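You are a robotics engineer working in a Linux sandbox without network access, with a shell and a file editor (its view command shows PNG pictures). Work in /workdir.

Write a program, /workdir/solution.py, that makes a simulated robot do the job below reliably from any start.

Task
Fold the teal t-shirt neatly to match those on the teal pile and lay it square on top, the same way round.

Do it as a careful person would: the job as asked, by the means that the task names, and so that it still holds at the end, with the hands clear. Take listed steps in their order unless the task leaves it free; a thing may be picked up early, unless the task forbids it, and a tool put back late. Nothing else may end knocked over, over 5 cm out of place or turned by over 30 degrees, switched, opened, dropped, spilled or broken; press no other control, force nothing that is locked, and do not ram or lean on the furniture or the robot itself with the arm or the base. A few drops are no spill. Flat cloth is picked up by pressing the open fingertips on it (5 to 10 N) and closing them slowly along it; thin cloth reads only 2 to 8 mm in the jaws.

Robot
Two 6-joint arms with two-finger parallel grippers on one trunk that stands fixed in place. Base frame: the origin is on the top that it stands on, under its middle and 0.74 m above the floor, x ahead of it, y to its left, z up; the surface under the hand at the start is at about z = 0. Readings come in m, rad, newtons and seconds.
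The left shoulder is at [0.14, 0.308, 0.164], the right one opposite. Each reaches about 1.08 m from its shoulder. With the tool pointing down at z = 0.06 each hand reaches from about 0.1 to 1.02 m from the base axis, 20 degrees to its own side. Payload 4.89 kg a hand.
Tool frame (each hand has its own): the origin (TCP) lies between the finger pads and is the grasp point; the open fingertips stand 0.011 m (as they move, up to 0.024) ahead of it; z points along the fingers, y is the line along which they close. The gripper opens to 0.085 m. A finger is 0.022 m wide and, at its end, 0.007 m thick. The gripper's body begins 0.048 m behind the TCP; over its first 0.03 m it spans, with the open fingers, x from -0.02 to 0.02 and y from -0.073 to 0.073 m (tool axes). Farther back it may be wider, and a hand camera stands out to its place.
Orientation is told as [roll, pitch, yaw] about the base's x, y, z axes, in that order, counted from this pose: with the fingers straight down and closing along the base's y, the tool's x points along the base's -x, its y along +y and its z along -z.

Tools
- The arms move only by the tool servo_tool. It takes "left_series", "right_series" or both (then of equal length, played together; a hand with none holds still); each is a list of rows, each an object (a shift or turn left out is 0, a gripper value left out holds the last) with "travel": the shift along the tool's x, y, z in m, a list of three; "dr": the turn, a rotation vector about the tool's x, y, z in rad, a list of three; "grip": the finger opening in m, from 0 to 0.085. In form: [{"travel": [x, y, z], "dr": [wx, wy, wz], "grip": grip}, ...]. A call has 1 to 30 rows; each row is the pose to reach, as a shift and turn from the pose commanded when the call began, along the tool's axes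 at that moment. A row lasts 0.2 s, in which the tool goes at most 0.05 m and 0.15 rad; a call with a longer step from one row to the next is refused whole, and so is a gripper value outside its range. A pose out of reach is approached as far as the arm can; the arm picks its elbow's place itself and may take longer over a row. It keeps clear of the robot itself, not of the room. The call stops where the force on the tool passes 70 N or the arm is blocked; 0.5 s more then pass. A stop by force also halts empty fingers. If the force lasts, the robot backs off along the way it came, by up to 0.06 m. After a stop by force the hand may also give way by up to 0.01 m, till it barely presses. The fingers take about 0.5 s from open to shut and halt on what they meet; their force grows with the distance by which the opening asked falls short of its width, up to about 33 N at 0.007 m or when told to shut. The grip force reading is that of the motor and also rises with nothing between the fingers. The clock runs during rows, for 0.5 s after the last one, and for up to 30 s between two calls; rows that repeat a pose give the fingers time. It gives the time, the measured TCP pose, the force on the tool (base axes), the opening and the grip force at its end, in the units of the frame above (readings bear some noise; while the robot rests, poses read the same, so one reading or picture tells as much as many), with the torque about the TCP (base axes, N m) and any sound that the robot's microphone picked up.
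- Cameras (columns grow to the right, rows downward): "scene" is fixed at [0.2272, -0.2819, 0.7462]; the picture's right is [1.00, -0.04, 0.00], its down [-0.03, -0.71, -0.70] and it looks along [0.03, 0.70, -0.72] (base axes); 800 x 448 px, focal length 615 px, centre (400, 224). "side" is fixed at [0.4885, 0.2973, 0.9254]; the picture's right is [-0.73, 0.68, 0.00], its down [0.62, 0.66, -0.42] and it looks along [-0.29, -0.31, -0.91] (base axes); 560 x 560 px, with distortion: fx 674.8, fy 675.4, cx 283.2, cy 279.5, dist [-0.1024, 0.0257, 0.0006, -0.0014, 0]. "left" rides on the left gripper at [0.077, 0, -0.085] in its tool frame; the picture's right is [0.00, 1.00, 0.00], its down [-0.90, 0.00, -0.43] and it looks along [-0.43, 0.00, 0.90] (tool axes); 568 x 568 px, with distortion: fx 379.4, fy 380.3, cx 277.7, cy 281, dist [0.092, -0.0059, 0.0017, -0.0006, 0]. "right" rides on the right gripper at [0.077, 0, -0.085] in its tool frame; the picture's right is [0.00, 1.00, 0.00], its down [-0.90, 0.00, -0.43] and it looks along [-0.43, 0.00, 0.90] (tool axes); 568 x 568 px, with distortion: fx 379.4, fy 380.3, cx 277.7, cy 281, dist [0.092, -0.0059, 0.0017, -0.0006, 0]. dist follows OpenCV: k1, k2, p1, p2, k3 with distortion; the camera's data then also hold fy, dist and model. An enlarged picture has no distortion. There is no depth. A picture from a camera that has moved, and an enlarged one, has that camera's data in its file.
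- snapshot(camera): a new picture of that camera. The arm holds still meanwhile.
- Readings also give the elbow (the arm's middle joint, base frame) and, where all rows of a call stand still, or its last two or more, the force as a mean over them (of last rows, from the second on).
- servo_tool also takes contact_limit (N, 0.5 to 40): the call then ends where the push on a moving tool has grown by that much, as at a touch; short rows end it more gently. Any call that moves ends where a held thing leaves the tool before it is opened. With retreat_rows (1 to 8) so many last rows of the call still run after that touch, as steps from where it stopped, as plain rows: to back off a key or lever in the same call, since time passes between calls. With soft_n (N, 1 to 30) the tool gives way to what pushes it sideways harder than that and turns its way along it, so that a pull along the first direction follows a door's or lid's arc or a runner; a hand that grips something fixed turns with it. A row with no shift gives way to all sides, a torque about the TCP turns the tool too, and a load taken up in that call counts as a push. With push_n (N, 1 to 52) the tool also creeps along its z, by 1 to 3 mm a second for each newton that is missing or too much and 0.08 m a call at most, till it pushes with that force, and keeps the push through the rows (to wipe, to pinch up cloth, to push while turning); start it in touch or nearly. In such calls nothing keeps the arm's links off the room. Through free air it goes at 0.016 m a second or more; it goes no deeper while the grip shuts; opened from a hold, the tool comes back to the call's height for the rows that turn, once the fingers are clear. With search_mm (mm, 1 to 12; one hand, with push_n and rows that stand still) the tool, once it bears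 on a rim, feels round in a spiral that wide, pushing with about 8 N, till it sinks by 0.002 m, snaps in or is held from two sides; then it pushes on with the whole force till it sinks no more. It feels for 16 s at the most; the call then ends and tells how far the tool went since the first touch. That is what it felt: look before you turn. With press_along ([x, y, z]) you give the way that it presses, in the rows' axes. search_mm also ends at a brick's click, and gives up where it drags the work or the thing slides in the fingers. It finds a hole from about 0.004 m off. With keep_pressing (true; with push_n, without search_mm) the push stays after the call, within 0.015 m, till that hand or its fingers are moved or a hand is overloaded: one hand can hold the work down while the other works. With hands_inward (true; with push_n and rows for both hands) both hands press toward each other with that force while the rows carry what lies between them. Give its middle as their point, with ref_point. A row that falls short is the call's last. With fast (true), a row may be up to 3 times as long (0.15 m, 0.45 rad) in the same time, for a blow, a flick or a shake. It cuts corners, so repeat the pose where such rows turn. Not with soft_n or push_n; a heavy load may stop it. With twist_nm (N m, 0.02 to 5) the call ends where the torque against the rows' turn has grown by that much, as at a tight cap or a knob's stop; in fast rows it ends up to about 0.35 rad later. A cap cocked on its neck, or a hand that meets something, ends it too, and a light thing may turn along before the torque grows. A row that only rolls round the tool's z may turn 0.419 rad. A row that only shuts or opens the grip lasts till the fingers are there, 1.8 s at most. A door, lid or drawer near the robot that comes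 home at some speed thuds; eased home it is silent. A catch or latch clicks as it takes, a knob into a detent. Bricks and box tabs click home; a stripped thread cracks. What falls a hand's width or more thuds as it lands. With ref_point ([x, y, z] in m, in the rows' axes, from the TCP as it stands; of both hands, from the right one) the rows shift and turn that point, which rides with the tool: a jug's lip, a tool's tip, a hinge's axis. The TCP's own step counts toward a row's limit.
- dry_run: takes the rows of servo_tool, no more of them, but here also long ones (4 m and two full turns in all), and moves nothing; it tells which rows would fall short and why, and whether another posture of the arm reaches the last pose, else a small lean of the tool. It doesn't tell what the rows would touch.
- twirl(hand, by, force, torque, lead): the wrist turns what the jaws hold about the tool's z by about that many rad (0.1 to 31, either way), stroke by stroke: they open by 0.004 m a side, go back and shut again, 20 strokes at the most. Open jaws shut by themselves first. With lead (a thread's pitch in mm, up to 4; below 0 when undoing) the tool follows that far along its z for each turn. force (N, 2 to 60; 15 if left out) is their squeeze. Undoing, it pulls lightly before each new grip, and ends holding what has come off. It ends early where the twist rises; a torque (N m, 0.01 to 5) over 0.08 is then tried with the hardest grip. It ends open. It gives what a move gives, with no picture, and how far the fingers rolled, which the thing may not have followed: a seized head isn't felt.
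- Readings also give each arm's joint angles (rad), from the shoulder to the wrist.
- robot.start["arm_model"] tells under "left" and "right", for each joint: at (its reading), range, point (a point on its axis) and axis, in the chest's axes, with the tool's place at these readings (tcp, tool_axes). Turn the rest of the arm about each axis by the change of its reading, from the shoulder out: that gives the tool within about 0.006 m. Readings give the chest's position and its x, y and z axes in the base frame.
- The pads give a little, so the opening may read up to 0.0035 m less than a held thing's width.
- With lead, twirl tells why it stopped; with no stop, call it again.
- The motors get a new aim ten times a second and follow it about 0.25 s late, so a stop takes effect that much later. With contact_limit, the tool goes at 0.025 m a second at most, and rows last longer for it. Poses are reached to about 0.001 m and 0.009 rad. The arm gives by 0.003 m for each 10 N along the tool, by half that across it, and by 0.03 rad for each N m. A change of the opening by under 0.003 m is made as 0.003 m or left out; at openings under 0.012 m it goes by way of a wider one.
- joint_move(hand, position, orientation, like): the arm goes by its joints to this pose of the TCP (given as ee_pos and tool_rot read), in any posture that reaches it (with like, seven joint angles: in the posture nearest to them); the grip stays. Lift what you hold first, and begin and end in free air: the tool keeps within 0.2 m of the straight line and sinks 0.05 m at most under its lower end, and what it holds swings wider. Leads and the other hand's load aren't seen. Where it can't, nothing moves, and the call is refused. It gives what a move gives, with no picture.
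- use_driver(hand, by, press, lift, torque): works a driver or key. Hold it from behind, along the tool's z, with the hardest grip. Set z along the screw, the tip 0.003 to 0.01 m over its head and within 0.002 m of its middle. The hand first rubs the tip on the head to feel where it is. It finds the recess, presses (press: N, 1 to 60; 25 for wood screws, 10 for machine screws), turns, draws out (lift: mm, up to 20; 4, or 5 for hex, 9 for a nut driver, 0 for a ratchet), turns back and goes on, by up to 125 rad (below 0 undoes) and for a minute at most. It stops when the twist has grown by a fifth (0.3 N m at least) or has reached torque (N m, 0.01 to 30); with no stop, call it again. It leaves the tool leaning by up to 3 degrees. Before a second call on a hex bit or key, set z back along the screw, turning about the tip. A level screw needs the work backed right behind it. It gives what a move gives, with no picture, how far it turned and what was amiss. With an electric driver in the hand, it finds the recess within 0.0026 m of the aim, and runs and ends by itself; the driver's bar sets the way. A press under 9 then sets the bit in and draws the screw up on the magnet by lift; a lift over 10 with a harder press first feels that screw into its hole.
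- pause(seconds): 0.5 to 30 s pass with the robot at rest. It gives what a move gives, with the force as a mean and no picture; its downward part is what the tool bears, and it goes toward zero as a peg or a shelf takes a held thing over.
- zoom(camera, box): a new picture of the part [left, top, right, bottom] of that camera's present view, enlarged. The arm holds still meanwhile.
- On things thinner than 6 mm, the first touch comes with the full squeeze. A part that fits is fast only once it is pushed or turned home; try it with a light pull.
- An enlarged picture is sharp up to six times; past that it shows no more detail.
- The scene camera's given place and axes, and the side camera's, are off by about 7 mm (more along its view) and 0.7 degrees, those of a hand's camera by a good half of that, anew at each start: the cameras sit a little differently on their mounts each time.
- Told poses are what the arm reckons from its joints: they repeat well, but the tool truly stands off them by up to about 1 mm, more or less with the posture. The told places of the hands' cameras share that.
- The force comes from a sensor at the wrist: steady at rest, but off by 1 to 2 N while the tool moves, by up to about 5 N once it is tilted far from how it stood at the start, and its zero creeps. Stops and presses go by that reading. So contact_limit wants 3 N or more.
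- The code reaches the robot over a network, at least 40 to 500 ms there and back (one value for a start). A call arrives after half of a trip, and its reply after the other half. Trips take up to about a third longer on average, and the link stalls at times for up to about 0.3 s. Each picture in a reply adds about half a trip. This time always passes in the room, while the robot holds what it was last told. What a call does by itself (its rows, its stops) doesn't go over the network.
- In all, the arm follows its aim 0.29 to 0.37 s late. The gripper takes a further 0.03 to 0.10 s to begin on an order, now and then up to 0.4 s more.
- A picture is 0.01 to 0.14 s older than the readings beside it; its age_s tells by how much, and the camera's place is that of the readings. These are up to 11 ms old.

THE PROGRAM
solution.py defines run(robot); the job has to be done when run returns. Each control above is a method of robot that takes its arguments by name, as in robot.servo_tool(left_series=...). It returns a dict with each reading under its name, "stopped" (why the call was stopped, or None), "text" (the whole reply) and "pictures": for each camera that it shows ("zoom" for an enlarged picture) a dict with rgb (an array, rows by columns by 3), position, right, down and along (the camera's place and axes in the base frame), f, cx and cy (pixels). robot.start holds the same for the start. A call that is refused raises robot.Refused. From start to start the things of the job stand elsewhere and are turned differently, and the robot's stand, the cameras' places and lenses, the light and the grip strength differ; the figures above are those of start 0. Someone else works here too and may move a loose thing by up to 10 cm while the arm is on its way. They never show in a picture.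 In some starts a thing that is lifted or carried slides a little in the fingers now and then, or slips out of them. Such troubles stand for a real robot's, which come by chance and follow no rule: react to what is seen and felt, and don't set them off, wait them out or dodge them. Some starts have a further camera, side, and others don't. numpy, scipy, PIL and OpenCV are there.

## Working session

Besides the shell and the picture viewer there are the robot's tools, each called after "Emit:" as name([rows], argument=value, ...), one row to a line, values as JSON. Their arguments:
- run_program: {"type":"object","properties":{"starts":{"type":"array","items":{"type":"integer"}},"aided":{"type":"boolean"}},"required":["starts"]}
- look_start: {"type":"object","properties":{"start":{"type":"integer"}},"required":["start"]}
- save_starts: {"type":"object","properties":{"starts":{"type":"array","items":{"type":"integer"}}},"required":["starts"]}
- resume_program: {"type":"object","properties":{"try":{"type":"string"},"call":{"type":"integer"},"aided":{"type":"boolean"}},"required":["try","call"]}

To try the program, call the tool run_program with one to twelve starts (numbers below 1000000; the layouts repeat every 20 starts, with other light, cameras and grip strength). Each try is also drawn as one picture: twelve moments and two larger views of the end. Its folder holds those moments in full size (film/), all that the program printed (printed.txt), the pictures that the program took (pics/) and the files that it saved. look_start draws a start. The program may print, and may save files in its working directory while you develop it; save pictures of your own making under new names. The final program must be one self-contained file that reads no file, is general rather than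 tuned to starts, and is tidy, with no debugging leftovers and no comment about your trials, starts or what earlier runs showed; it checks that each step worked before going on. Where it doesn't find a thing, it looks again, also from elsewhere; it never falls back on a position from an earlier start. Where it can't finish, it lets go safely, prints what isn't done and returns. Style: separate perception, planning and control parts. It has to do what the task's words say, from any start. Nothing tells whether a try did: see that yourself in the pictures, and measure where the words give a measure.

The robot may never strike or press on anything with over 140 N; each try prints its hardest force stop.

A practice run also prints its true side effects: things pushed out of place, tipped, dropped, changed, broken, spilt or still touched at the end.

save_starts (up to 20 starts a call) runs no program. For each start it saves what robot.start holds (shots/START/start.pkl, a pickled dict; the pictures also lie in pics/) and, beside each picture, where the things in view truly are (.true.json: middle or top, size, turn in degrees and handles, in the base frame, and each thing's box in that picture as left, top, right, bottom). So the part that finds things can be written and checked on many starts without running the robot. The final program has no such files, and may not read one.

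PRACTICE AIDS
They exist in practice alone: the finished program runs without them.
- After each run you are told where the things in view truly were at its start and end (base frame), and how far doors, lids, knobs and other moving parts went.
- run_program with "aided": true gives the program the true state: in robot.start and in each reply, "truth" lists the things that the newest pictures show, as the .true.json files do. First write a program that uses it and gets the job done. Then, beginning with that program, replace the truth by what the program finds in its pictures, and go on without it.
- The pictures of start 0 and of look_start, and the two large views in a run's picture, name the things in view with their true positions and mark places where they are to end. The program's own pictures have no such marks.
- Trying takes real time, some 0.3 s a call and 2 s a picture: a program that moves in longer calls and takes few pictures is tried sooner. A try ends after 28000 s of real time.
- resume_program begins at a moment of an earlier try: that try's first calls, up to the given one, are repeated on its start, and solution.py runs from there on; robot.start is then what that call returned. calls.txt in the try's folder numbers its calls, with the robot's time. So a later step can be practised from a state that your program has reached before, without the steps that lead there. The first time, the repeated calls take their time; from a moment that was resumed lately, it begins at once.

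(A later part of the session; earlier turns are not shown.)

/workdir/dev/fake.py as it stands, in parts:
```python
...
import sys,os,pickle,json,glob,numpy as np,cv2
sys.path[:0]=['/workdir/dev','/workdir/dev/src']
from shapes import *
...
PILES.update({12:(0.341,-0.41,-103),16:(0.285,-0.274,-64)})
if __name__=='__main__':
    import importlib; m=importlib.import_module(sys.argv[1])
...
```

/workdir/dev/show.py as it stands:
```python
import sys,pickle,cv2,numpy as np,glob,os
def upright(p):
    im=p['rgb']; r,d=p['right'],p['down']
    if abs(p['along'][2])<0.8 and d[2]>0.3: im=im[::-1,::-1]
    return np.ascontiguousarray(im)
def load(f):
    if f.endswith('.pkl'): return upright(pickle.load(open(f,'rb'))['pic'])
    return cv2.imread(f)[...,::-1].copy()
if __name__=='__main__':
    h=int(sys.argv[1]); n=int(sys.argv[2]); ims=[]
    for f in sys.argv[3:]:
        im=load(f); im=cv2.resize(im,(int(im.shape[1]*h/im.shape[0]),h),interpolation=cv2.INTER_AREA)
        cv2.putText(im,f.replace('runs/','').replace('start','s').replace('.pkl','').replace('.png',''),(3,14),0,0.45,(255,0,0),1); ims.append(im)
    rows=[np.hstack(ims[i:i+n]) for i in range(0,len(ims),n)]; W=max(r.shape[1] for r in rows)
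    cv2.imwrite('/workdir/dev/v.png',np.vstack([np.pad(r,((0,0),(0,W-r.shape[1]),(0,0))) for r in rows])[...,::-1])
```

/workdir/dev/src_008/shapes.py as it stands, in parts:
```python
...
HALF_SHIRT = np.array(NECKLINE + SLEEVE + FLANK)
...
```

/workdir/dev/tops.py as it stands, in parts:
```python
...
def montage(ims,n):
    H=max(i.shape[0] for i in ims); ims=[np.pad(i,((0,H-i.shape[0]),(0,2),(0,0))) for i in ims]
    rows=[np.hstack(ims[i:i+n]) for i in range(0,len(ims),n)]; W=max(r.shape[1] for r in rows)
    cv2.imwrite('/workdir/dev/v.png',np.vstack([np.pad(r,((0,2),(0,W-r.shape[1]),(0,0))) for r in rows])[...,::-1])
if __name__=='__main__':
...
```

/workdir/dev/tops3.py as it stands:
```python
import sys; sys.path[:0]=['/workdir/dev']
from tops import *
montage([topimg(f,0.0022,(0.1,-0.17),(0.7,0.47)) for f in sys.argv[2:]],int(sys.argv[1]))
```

```bash
which gcc g++ cc clang tcc rustc go; nproc; free -g | head -2; python -c "import numba" ; python -c "import mujoco"; python -V; pip list 2>/dev/null | head -40; cd /workdir; grep -n "^TIP\|^HALF_W\|^SLEEVE\|^NECK" dev/src_005/shapes.py; sed -n 155,195p dev/src_005/job.py
```

```text
2
               total        used        free      shared  buff/cache   available
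Mem:               3           0           3           0           0           3
Python 3.13.15
4:HALF_WIDTH, LENGTH = 0.187, 0.47
5:NECK, COLLAR, SHOULDER = (0.0, 0.008), (0.058, 0.0), (0.153, 0.043)
6:TIP, CUFF, ARMPIT, HEM = (0.282, 0.117), (0.227, 0.209), (0.19, 0.195), (HALF_WIDTH, LENGTH)
    def lay_face_down(self, shirt, side, hem_held):
        """Hangs the shirt by one side, lays it toward the wall and folds that side over."""
        outward = shirt.angle + side * np.pi / 2
        sleeve, hem = np.array(TUNE["sleeve"]), np.array(HEM) - (0.021, 0.021) if hem_held else np.array(HEM) - (0.03, 0.02)
        grasps = {RIGHT: Grasp(shirt.world(sleeve * (side, 1)), outward)}
        if not hem_held:
            grasps[LEFT] = Grasp(shirt.world(hem * (side, 1)), outward)
        goal = self.layout()
        anchors = {LEFT: hem, RIGHT: sleeve}
        ends = {h: goal.world(anchors[h] * (-1, 1)) for h in HANDS}
        lengths = {LEFT: hem[0] + HALF_WIDTH, RIGHT: sleeve[0] + TIP[0]}
        rise = sleeve[0] - hem[0]
        top = lengths[RIGHT] + 0.03
        heights = {LEFT: (top - rise, 0.12), RIGHT: (top, 0.12 + rise)}
        crease = goal.origin[X] + FOLDED[0] / 2
        facing = np.pi if side > 0 else 0.0

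        def lay(moves, right_yaw, left_yaw, lag):
            moves.surcharge = 300 * (TUNE["drag"] - lag)
            moves.pinch(grasps, {LEFT: left_yaw, RIGHT: right_yaw}, {LEFT: dict(roll=moves.lean(LEFT, -np.pi / 2, 0.4))})
            yaws = {RIGHT: right_yaw + wrap(facing - outward),
                    LEFT: moves.at(LEFT)[YAW] + wrap(facing - (np.pi / 2 if hem_held else outward))}
            starts = {h: np.r_[ends[h] - (lengths[h] + lag, 0), heights[h][0]] for h in HANDS}
            between = {h: (moves.at(h)[:2] + starts[h][:2]) / 2 for h in HANDS}
            moves.to({h: dict(z=0.08, pitch=0) for h in HANDS}, rows=2)
            moves.to({h: dict(at=(0.38, starts[h][Y], starts[h][Z] - 0.1), yaw=yaws[h], roll=0) for h in HANDS}, step=0.07, turn=0.2)
            moves.to({h: dict(at=(0.34, *starts[h][1:] + (0, 0.02)), load=lengths[h]) for h in HANDS}, rows=3)
            moves.to({h: dict(at=starts[h] + (0.02, 0, 0.01)) for h in HANDS}, step=0.04)
            moves.to({h: dict(at=starts[h]) for h in HANDS}, rows=2).pause_here()
            moves.drag(ends, lengths, 0.0, heights, lag)
            for share, arch in ((0.5, 0.9), (0.85, 0.55), (1, 0)):
                flaps = {h: ends[h][X] - crease - TUNE["bulge"] for h in HANDS}
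                moves.to({h: dict(at=(crease - share * flaps[h], ends[h][Y], 0.012 + arch * flaps[h])) for h in HANDS}, rows=2, step=0.06)
            moves.to({}).pause_here()
            return moves.let_go(HANDS, np.pi)

        left_yaws = [None] if hem_held else self.cell.yaw_choices(LEFT, grasps[LEFT].anchor, outward)
        plan, _ = self.choose(lay, self.cell.yaw_choices(RIGHT, grasps[RIGHT].anchor, outward), left_yaws, (TUNE["drag"], 0.03, 0.0))
        self.perform(plan)
        self.middle = goal.origin[Y] + LENGTH / 2
which: no gcc in (/usr/local/sbin:/usr/local/bin:/usr/sbin:/usr/bin:/sbin:/bin)
which: no g++ in (/usr/local/sbin:/usr/local/bin:/usr/sbin:/usr/bin:/sbin:/bin)
which: no cc in (/usr/local/sbin:/usr/local/bin:/usr/sbin:/usr/bin:/sbin:/bin)
which: no clang in (/usr/local/sbin:/usr/local/bin:/usr/sbin:/usr/bin:/sbin:/bin)
which: no tcc in (/usr/local/sbin:/usr/local/bin:/usr/sbin:/usr/bin:/sbin:/bin)
which: no rustc in (/usr/local/sbin:/usr/local/bin:/usr/sbin:/usr/bin:/sbin:/bin)
which: no go in (/usr/local/sbin:/usr/local/bin:/usr/sbin:/usr/bin:/sbin:/bin)
Traceback (most recent call last):
  File "<string>", line 1, in <module>
    import numba
ModuleNotFoundError: No module named 'numba'
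```

```bash
python -c "
import mujoco; print('mujoco',mujoco.__version__)"; python -c "
import numpy,scipy,cv2; print(numpy.__version__,scipy.__version__,cv2.__version__)"; lscpu | grep -E "Model name|Flags" | cut -c1-200
```

```text
mujoco 3.10.0
2.3.5 1.16.1 4.12.0bash: lscpu: command not found
```

```bash
mkdir -p /workdir/dev/cloth; cd /workdir/dev/cloth; cat > sim.py <<'E'
"""small explicit cloth model (single sheet, no self-collision) for trying hang geometries"""
import sys; sys.path[:0]=['/workdir/dev','/workdir/dev/src']
import numpy as np, cv2, scipy.sparse as sp
from scipy.spatial import Delaunay
from shapes import HALF_SHIRT
POLY=np.vstack([HALF_SHIRT,HALF_SHIRT[-2:0:-1]*(-1,1)])
def mesh(h=0.022):
    B=[]
    for a,b in zip(POLY,np.roll(POLY,-1,0)):
        n=max(1,round(np.linalg.norm(b-a)/h)); B+=[a+(b-a)*i/n for i in range(n)]
    c=(POLY*1000).astype(np.float32); P=list(B)
    for j,d in enumerate(np.arange(0.47-h*.866,0,-h*.866)):
        for u in np.arange(-15,16)*h+(j%2)*h/2:
            if cv2.pointPolygonTest(c,(u*1000,d*1000),True)>0.6*h*1000: P.append((u,d))
    P=np.array(P); T=Delaunay(P).simplices
    T=np.array([t for t in T if cv2.pointPolygonTest(c,tuple(map(float,P[t].mean(0)*1000)),True)>2])
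    return P,T,len(B)
class Cloth:
    def __init__(s,bend=0.02,mu=0.5,strain=0.02,h=0.022,drag=2.0):
        P,T,s.nb=mesh(h); s.P,s.T,s.mu,s.drag=P,T,mu,drag; n=len(P)
        cr=lambda a,b:a[...,0]*b[...,1]-a[...,1]*b[...,0]
        A=np.abs(cr(P[T[:,1]]-P[T[:,0]],P[T[:,2]]-P[T[:,0]]))/2; m=np.bincount(T.ravel(),np.repeat(A/3,3),n); s.m=np.maximum(m,0.45*np.median(m))
        E={}
        for ti,t in enumerate(T):
            for i in range(3): E.setdefault(tuple(sorted((t[i],t[(i+1)%3]))),[]).append((t[(i+2)%3],ti))
        e=np.array(list(E)); s.l0=np.linalg.norm(P[e[:,0]]-P[e[:,1]],axis=1); k=len(e)
        s.B=sp.csr_matrix((np.r_[np.ones(k),-np.ones(k)],(np.r_[np.arange(k),np.arange(k)],np.r_[e[:,0],e[:,1]])),(k,n)).astype(np.float32)
        s.k=9.81*0.5/strain*0.87
        def cot(a,b): return a@b/abs(cr(a,b))
        R,C,V=[],[],[]; r=0
        for (i,j),o in E.items():
            if len(o)==2:
                (a,ta),(b,tb)=o; e0=P[j]-P[i]; c1,c2,c3,c4=cot(e0,P[a]-P[i]),cot(e0,P[b]-P[i]),cot(-e0,P[a]-P[j]),cot(-e0,P[b]-P[j])
                R+=[r]*4; C+=[i,j,a,b]; V+=list(np.array([c3+c4,c1+c2,-c1-c3,-c2-c4])*np.sqrt(1/(A[ta]+A[tb]))); r+=1
        K=sp.csr_matrix((V,(R,C)),(r,n)); Mi=sp.diags(1/s.m)
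        s.Q=(Mi@K.T@K*9.81*bend**3).tocsr().astype(np.float32); s.Bt=(Mi@s.B.T*s.k).tocsr().astype(np.float32); s.l0=s.l0.astype(np.float32)
        s.dt=0.5*h/np.sqrt(s.k*2.6)
    def run(s,x,v,pins,paths,row=0.2):
        """x,v: (n,3,batch); pins: index lists (p,batch); paths: (rows+1,p,3,batch)"""
        n,_,b=x.shape; steps=int(row/s.dt)+1; dt=np.float32(row/steps); bi=np.arange(b); paths=paths.astype(np.float32)
        for r in range(len(paths)-1):
            pv=((paths[r+1]-paths[r])/row).transpose(0,2,1)
            for _ in range(steps):
                y=(x+0.7*dt*v).reshape(n,-1); d=(s.B@y).reshape(-1,3,b); l=np.sqrt((d*d).sum(1)); d*=(1-s.l0[:,None]/l)[:,None]
                v-=dt*((s.Bt@d.reshape(-1,3*b)+s.Q@y).reshape(n,3,b)+s.drag*v); v[:,2]-=dt*9.81
                push=np.maximum(-x[:,2]/dt-v[:,2],0); v[:,2]+=push
                v[:,:2]*=np.maximum(1-s.mu*push/(np.sqrt(v[:,0]**2+v[:,1]**2)+1e-9),0)[:,None]
                v[pins,:,bi]=pv; x+=dt*v
    def nearest(s,p): return np.linalg.norm(s.P-p,axis=1).argmin()
    def misfit(s,x,sel):
        a=s.P[sel]*(-1,1); a=np.c_[-a[:,0],a[:,1]]; b=x[sel,:2]; a=a-a.mean(0); bm=b.mean(0); b=b-bm
        t=np.arctan2((a[:,0]*b[:,1]-a[:,1]*b[:,0]).sum(),(a*b).sum()); R=np.array([[np.cos(t),np.sin(t)],[-np.sin(t),np.cos(t)]])
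        return np.linalg.norm(a@R-b,axis=1),t,bm-s.P[sel].mean(0)@R
    def draw(s,x,label='',view='top',W=270):
        im=np.full((W,W,3),215,np.uint8); sc=W/0.66
        if view=='top': uv=np.c_[(0.56-x[:,1])*sc,(0.30-x[:,0])*sc]; dep=x[:,2]+1e-3*s.P[:,0]; L=np.array([.35,.35,.87])
        elif view=='front': uv=np.c_[(0.56-x[:,1])*sc,(0.64-x[:,2])*sc]; dep=-x[:,0]; L=np.array([.87,.35,.35])
        else: uv=np.c_[(x[:,0]-x[:,0].mean()+0.33)*sc,(0.64-x[:,2])*sc]; dep=-x[:,1]; L=np.array([.35,.87,.35])
        N=np.cross(x[s.T[:,1]]-x[s.T[:,0]],x[s.T[:,2]]-x[s.T[:,0]]); N/=np.linalg.norm(N,axis=1)[:,None]+1e-12; sh=N@L
        for t in np.argsort(dep[s.T].mean(1)):
            c=np.array((140,150,40) if sh[t]>0 else (110,110,150))*(0.25+abs(sh[t]))
            cv2.fillConvexPoly(im,np.int32(uv[s.T[t]]*8),c.tolist(),shift=3)
        for i,l in enumerate(label.split('\n')): cv2.putText(im,l,(2,11+11*i),0,0.34,(0,0,200),1)
        return im
def sheet(ims,n,f='/workdir/dev/v.png'):
    ims=[np.pad(i,((0,1),(0,1),(0,0))) for i in ims]; ims+=[ims[0]*0]*(-len(ims)%n)
    cv2.imwrite(f,np.vstack([np.hstack(ims[i:i+n]) for i in range(0,len(ims),n)]))
def sag(height,length,f=0.6):
    if height>=length: return length
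    lifted=np.sqrt((1+f**2)*height**2+2*f*height*length)-f*height; sc=f*(length-lifted)
    return lifted-sc*np.arcsinh(lifted/sc)
E
cat > layc.py <<'E'
from sim import *
import time
D=dict(sleeve=(0.24,0.118),hem=(0.152,0.449),spread=0.,lead=0.,tilt=0.,lag=0.055,mu=0.6,top=0.03,drift=0.,bottom=0.12,side=1,shift=0.0,spread0=None,rows=11,back=0.,seed=0,slant=0.)
def lay(c,variants,fold=True):
    """x = u, y = d in the flat shirt"""
    X,pins,paths=[],[],[]
    for v in variants:
        p={**D,**v}; ids=[c.nearest(p['hem']),c.nearest(p['sleeve'])]; A=c.P[ids].copy(); pins.append(ids)
        L=A[:,0]+(0.177,0.273)+(0,p['lead']); top=A[1,0]+0.273+p['top']; rise=A[1,0]-A[0,0]
        H=np.array([[top-rise+p['tilt'],p['bottom']],[top+p['lead'],p['bottom']+rise+p['lead']]]); ends=A+[[0,p['spread']],[p['lead'],0]]
        s0=p['spread'] if p['spread0'] is None else p['spread0']
        def at(share):
            z=H[:,1]+(H[:,0]-H[:,1])*(1-share)**1.3; x=ends[:,0]-[sag(a,b,p['mu']) for a,b in zip(z,L)]-p['lag']*(1-share)
            x[0]-=p['back']*(1-share)
            return np.c_[x,ends[:,1]-p['drift']*max(1-share/0.4,0)+np.array([(s0-p['spread'])*(1-share),0])+p['slant']*(share-1),z]
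        st=at(0); st[:,0]=ends[:,0]-L-p['lag']-(p['back'],0)
        x=np.c_[np.full(len(c.P),st[1,0]),c.P[:,1]-A[1,1]+st[1,1],c.P[:,0]-A[1,0]+st[1,2]]
        rng=np.random.default_rng(p['seed']); x[:,0]+=p['side']*3*np.maximum(0.13-c.P[:,1],0)**2*(c.P[:,0]<0.2)+0.004*np.sin(c.P@rng.normal(size=2)*15+rng.uniform(0,6))
        R=list(np.linspace(x[ids],st,4))+[st]*6+[at(s) for s in np.linspace(0,1,14)[1:]]
        crease=0.104+p['shift']; fl=ends[:,0]-0.104-0.008
        if fold:
            for share,arch in ((0.5,0.9),(0.85,0.55),(1,0)): R+=list(np.linspace(R[-1],np.c_[crease-share*fl,ends[:,1],0.008+arch*fl],4)[1:])
        R+=[R[-1]]*2; X.append(x); paths.append(R)
    x=np.stack(X,-1).astype(np.float32); v=np.zeros_like(x); pins=np.array(pins).T; paths=np.stack(paths,-1)
    c.run(x,v,pins,paths[:10]); hung=x.copy(); c.run(x,v,pins,paths[9:])
    return hung,x
def score(c,x):
    core=np.abs(c.P[:,0])<0.09; e,t,o=c.misfit(x,core); e2=c.misfit(x,c.P[:,0]<0.09)[0]
    return np.sqrt((e**2).mean())*1000,np.sqrt((e2**2).mean())*1000,np.degrees(t),o[0]*1000
def show(c,V,n=6,hang=True):
    t=time.time(); hung,x=lay(c,V); ims=[]
    for i,v in enumerate(V):
        l=str(v).replace("'",'').replace(' ','')[1:-1]; l='\n'.join(l[j:j+44] for j in range(0,len(l),44))+'\ncore %.1f all %.1f turn %.0f x %.0f'%score(c,x[...,i])
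        ims.append(c.draw(x[...,i],l))
    if hang: ims+=[c.draw(hung[...,i],view='front') for i in range(len(V))]
    print(time.time()-t); return ims
if __name__=='__main__':
    ims=[]
    V=[dict(sleeve=(0.225,0.11),spread=-0.015,lead=0.02,side=s) for s in(1,-1)]+[dict(tilt=0.05,spread=0.01,top=0.06,shift=0.015,side=s) for s in(1,-1)]+[dict(mu=0.35,lag=0.04,side=s) for s in(1,-1)]
    for b in(0.018,0.028):
        c=Cloth(bend=b); print(len(c.P),c.dt); ims+=show(c,V)
    sheet(ims,6)
E
OMP_NUM_THREADS=1 python layc.py
```

```text
454 0.00046702687944510165
3.652585029602051
454 0.00046702687944510165
3.6431679725646973
```

View /workdir/dev/v.png

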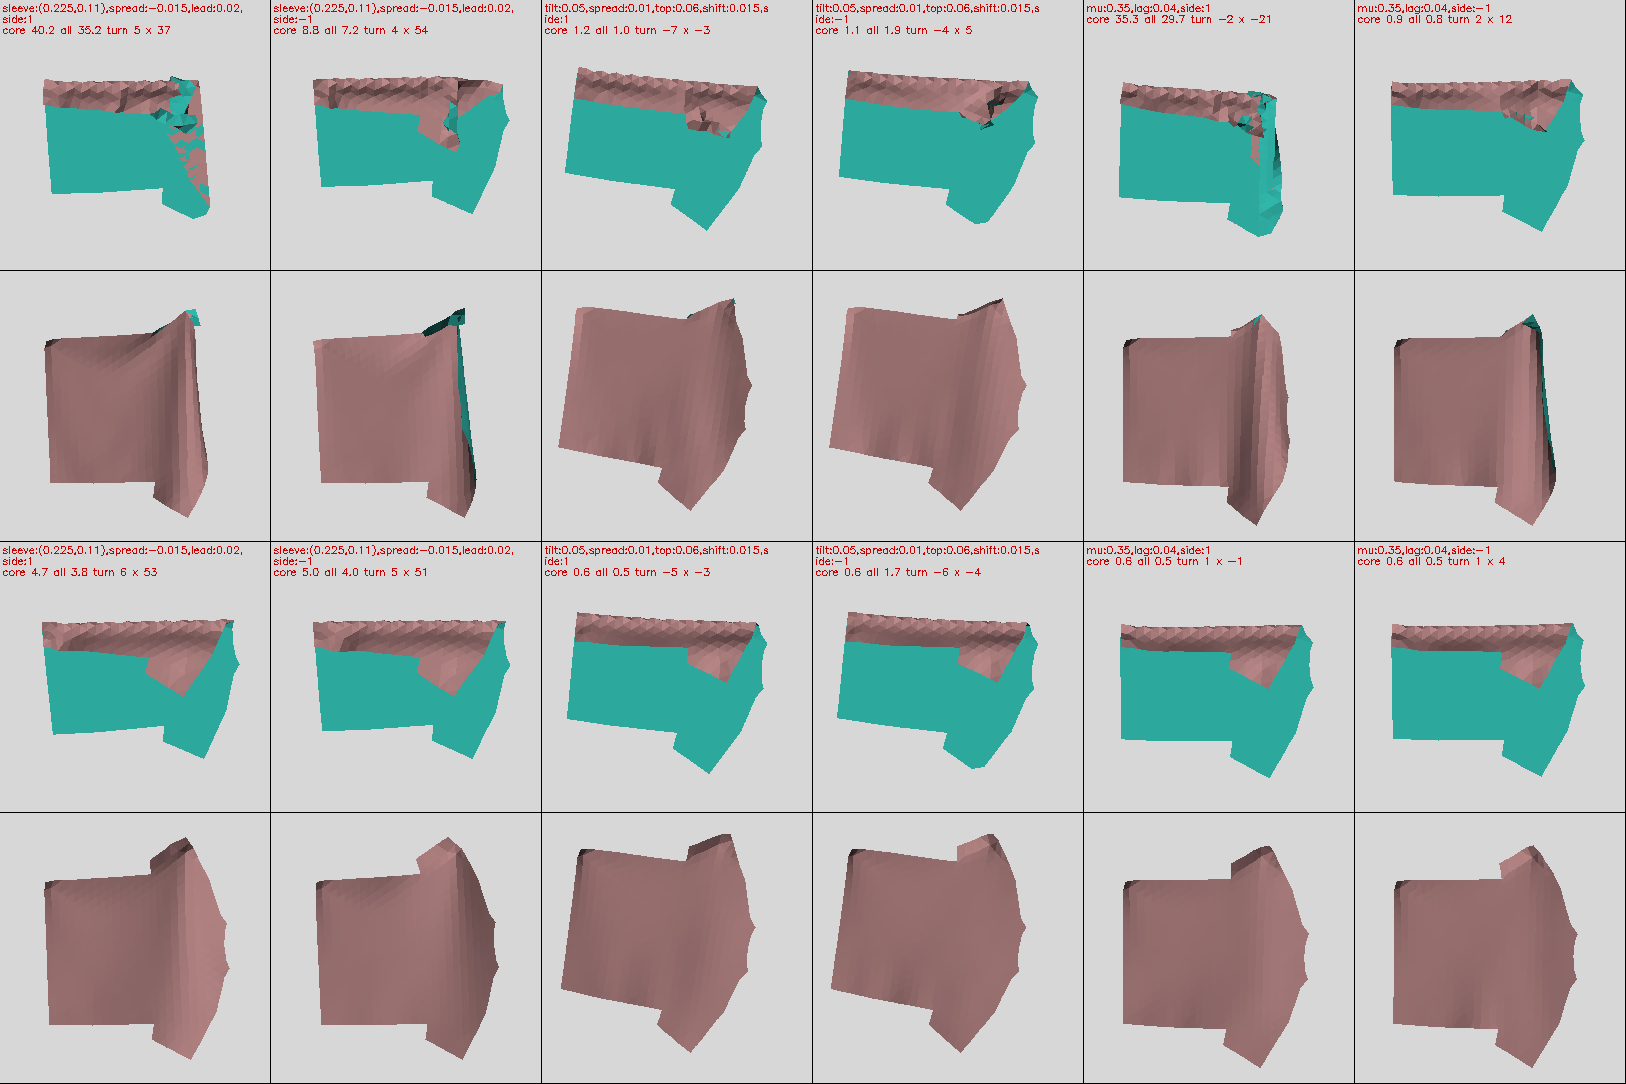

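```bash
cd /workdir/dev/cloth; cat > t1.py <<'E'
from layc import *
ims=[]
V=[dict(sleeve=(0.225,0.11),spread=-0.015,lead=0.02,side=s) for s in(1,-1)]+[dict(tilt=0.05,spread=0.01,top=0.06,shift=0.015,side=s) for s in(1,-1)]+[dict(mu=0.35,lag=0.04,side=s) for s in(1,-1)]
for b,mu,st,h in((0.012,0.5,0.02,0.022),(0.012,1.0,0.02,0.022),(0.018,1.2,0.02,0.022),(0.012,0.9,0.005,0.03)):
    c=Cloth(bend=b,mu=mu,strain=st,h=h); ims+=show(c,V,hang=False)
sheet(ims,6)
E
OMP_NUM_THREADS=1 python t1.py
```

```text
3.4610683917999268
3.5463831424713135
3.554889678955078
3.1817901134490967
```

View /workdir/dev/v.png

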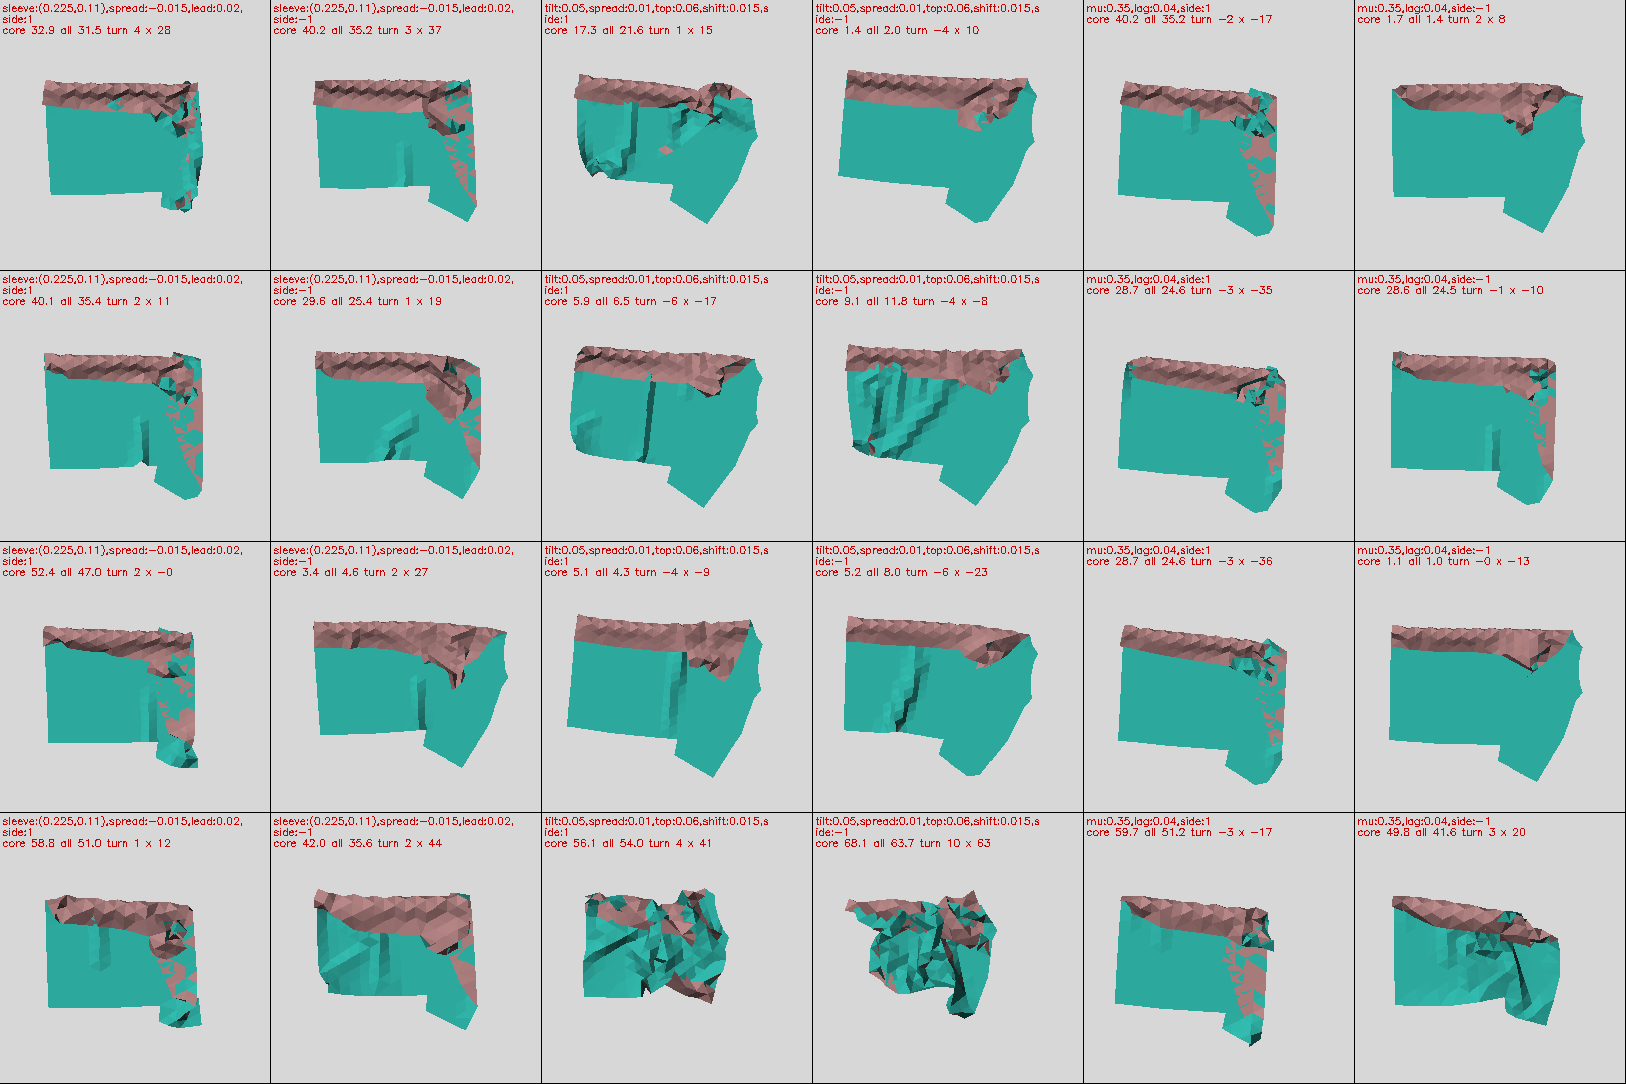

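```bash
cd /workdir; ls runs/009_start7/film runs/009_start0/film runs/009_start4/film; for k in 7 0 4 2 5; do grep -E "servo" runs/009_start$k/log.txt | awk '{print $1,$4,$7}' | sed -n 14,24p | tr '\n' ' '; echo; done
```

```text
runs/009_start0/film:
00_0s.png
01_12s.png
02_18s.png
03_32s.png
04_41s.png
05_55s.png
06_64s.png
07_75s.png
08_81s.png
09_96s.png
10_101s.png
11_109s.png

runs/009_start4/film:
00_0s.png
01_12s.png
02_29s.png
03_38s.png
04_52s.png
05_64s.png
06_78s.png
07_95s.png
08_106s.png
09_113s.png
10_129s.png
11_137s.png

runs/009_start7/film:
00_0s.png
01_6s.png
02_12s.png
03_23s.png
04_31s.png
05_39s.png
06_46s.png
07_52s.png
08_57s.png
09_72s.png
10_79s.png
11_82s.png
[21 n4 t=51.7 [22 n11 t=55.0 [23 n4 t=56.8 [24 n18 t=61.4 [25 n23 t=67.1 [26 n7 t=69.5 [27 n7 t=72.1 
[22 n4 t=54.6 [23 n11 t=57.8 [24 n4 t=59.6 [25 n18 t=64.2 [26 n22 t=69.5 [27 n7 t=72.0 [28 n7 t=74.5 [31 n6 t=78.6 [34 n4 t=81.5 [35 n11 t=84.6 [36 n4 t=86.4 
[21 n4 t=49.3 [22 n11 t=52.3 [23 n4 t=53.9 [24 n18 t=58.3 [25 n22 t=63.5 [26 n7 t=65.7 [27 n7 t=68.1 [30 n6 t=71.5 [33 n4 t=73.5 [34 n11 t=76.5 [35 n4 t=78.1 
[21 n4 t=50.7 [22 n11 t=53.7 [23 n4 t=55.4 [24 n18 t=59.8 [25 n22 t=65.0 [26 n7 t=67.3 [27 n8 t=69.8 [30 n6 t=73.5 [33 n4 t=75.8 [34 n11 t=78.9 [35 n4 t=80.5 
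[22 n4 t=54.0 [23 n11 t=57.8 [24 n4 t=59.5 [25 n19 t=64.2 [26 n22 t=69.5 [27 n7 t=71.8 [28 n7 t=74.3 [31 n7 t=82.9 [34 n4 t=85.4 [35 n11 t=89.2 [36 n4 t=90.9 
```

View /workdir/runs/009_start7/film.png

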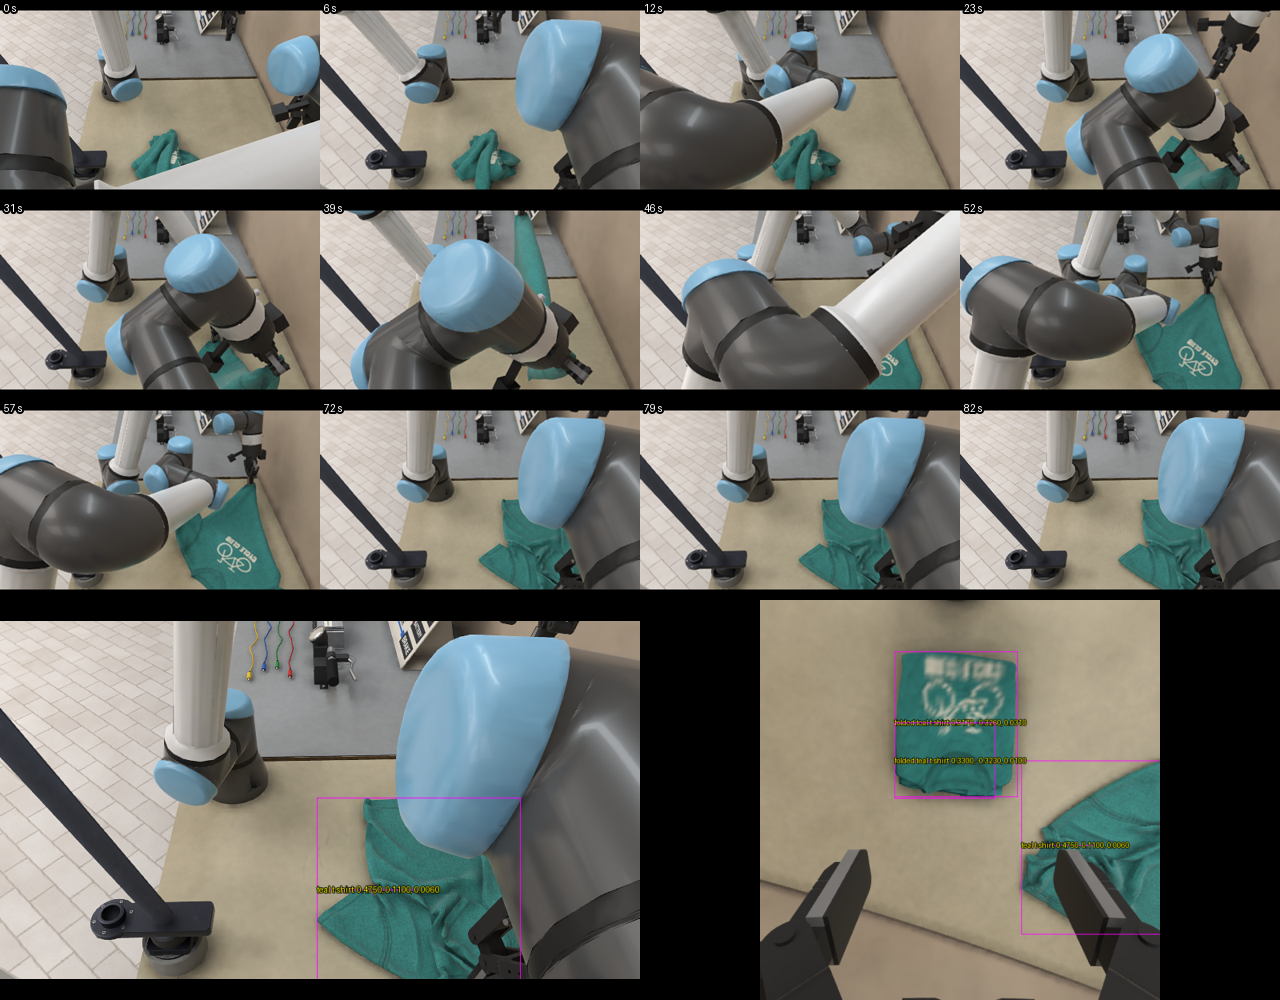

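```bash
cd /workdir; f=""; for k in 0 2 4 5; do f="$f $(ls runs/009_start$k/*shirt1.pkl | tail -n +2)"; done; f="$f $(ls runs/009_start{1,6,8,13}/*shirt[23].pkl)"; python dev/tops3.py 5 $f; cp dev/v.png dev/m0.png; python dev/show.py 330 3 runs/009_start0/film/06_64s.png runs/009_start4/film/05_64s.png runs/009_start0/film/09_96s.png runs/009_start4/film/09_113s.png  runs/009_start13/film/*_6?s.png runs/009_start1/film/*_6?s.png; cp dev/v.png dev/m1.png
```

```text
(no output)
```

View /workdir/dev/m0.png

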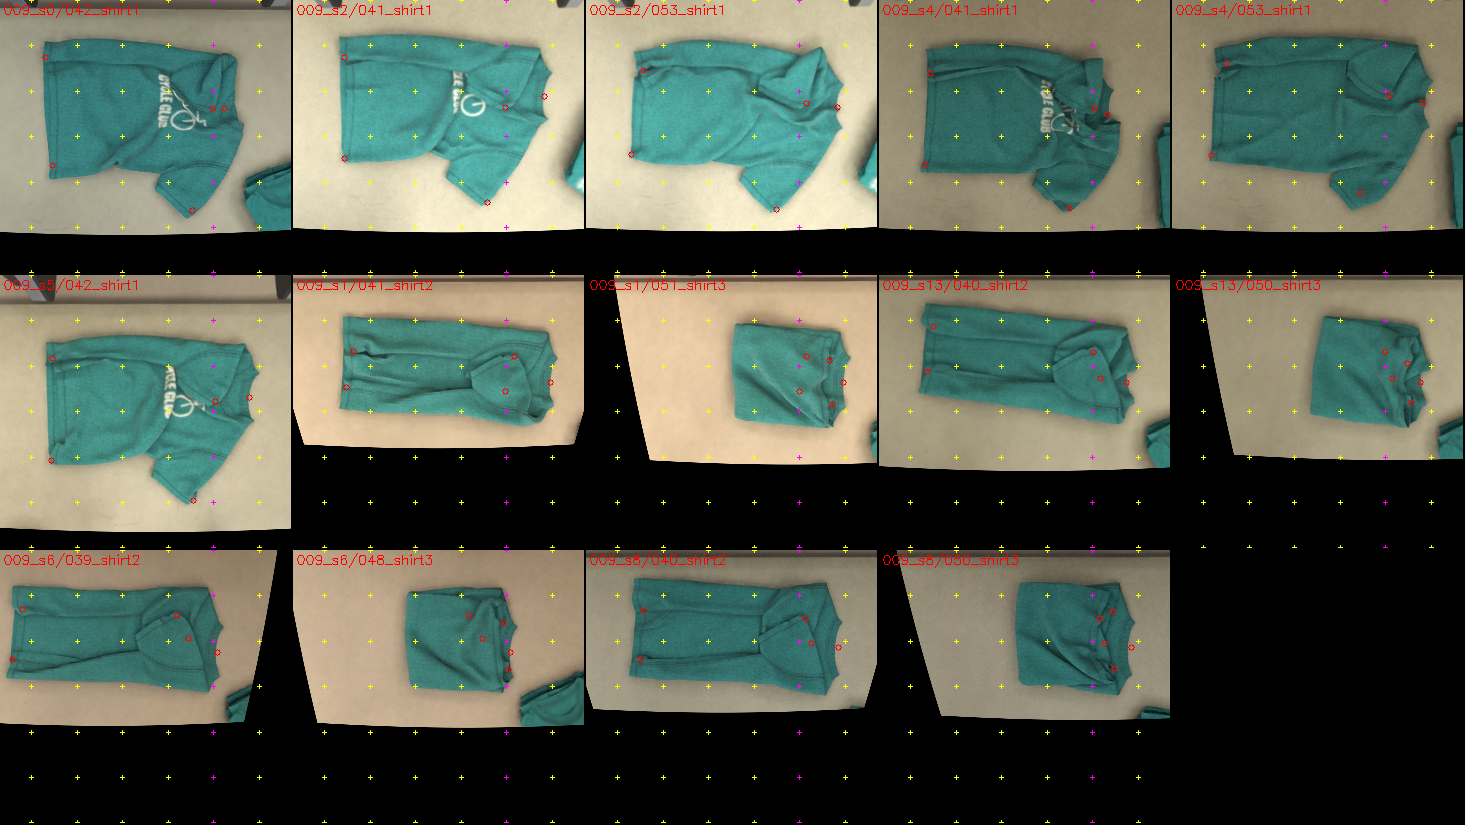

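View /workdir/dev/m1.png

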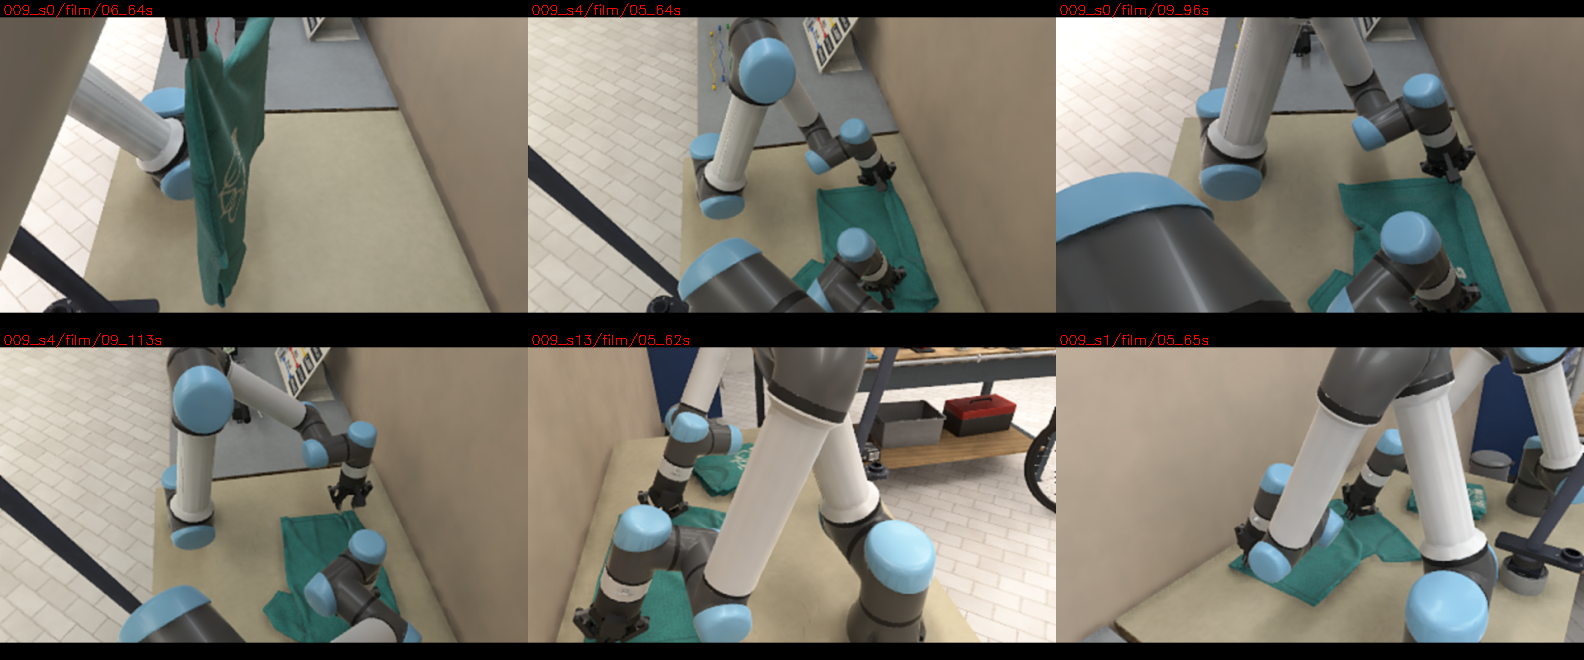

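```bash
cd /workdir/dev/cloth; python - <<'E'
s=open('layc.py').read()
s=s.replace("A=c.P[ids].copy(); pins.append(ids)","A=c.P[ids].copy(); out=c.nearest(p['outer'] or p['sleeve']); pins.append(ids+[out])")
s=s.replace("slant=0.)","slant=0.,outer=None)")
s=s.replace("R+=[R[-1]]*2; X.append(x); paths.append(R)","R+=[R[-1]]*2; R=np.array(R); R=np.concatenate([R,R[:,1:]-(0.004*(out!=ids[1]),0,0)],1); R[:3,2]=np.linspace(x[out],R[3,2],4)[:3]; X.append(x); paths.append(R)")
s=s.replace("        R=list(np.linspace","        x[:,0]-=2*np.maximum(c.P[:,0]-A[1,0],0)**2\n        R=list(np.linspace")
open('layc.py','w').write(s)
E
cat > t2.py <<'E'
from layc import *
from multiprocessing import Pool
V=[dict(sleeve=(0.24,0.118),tilt=.05,spread=.01),dict(sleeve=(0.225,0.11),spread=-0.015,lead=0.02),dict(sleeve=(0.225,0.1)),dict(sleeve=(0.2,0.085),outer=(.255,.115)),dict(sleeve=(0.18,0.07),outer=(.245,.11)),dict(sleeve=(0.16,0.055),outer=(.23,.1))]
def f(a):
    c=Cloth(bend=a[0],mu=a[1],strain=a[2]); return show(c,[{**v,'side':a[3]} for v in V],hang=False)
with Pool(2) as p: R=p.map(f,[(0.022,1.2,0.02,1),(0.022,1.2,0.04,-1),(0.017,0.8,0.03,1),(0.017,0.8,0.03,-1)])
sheet(sum(R,[]),6)
E
OMP_NUM_THREADS=1 python t2.py
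```

```text
2.874382972717285
3.1606621742248535
3.872448205947876
3.082566738128662
```

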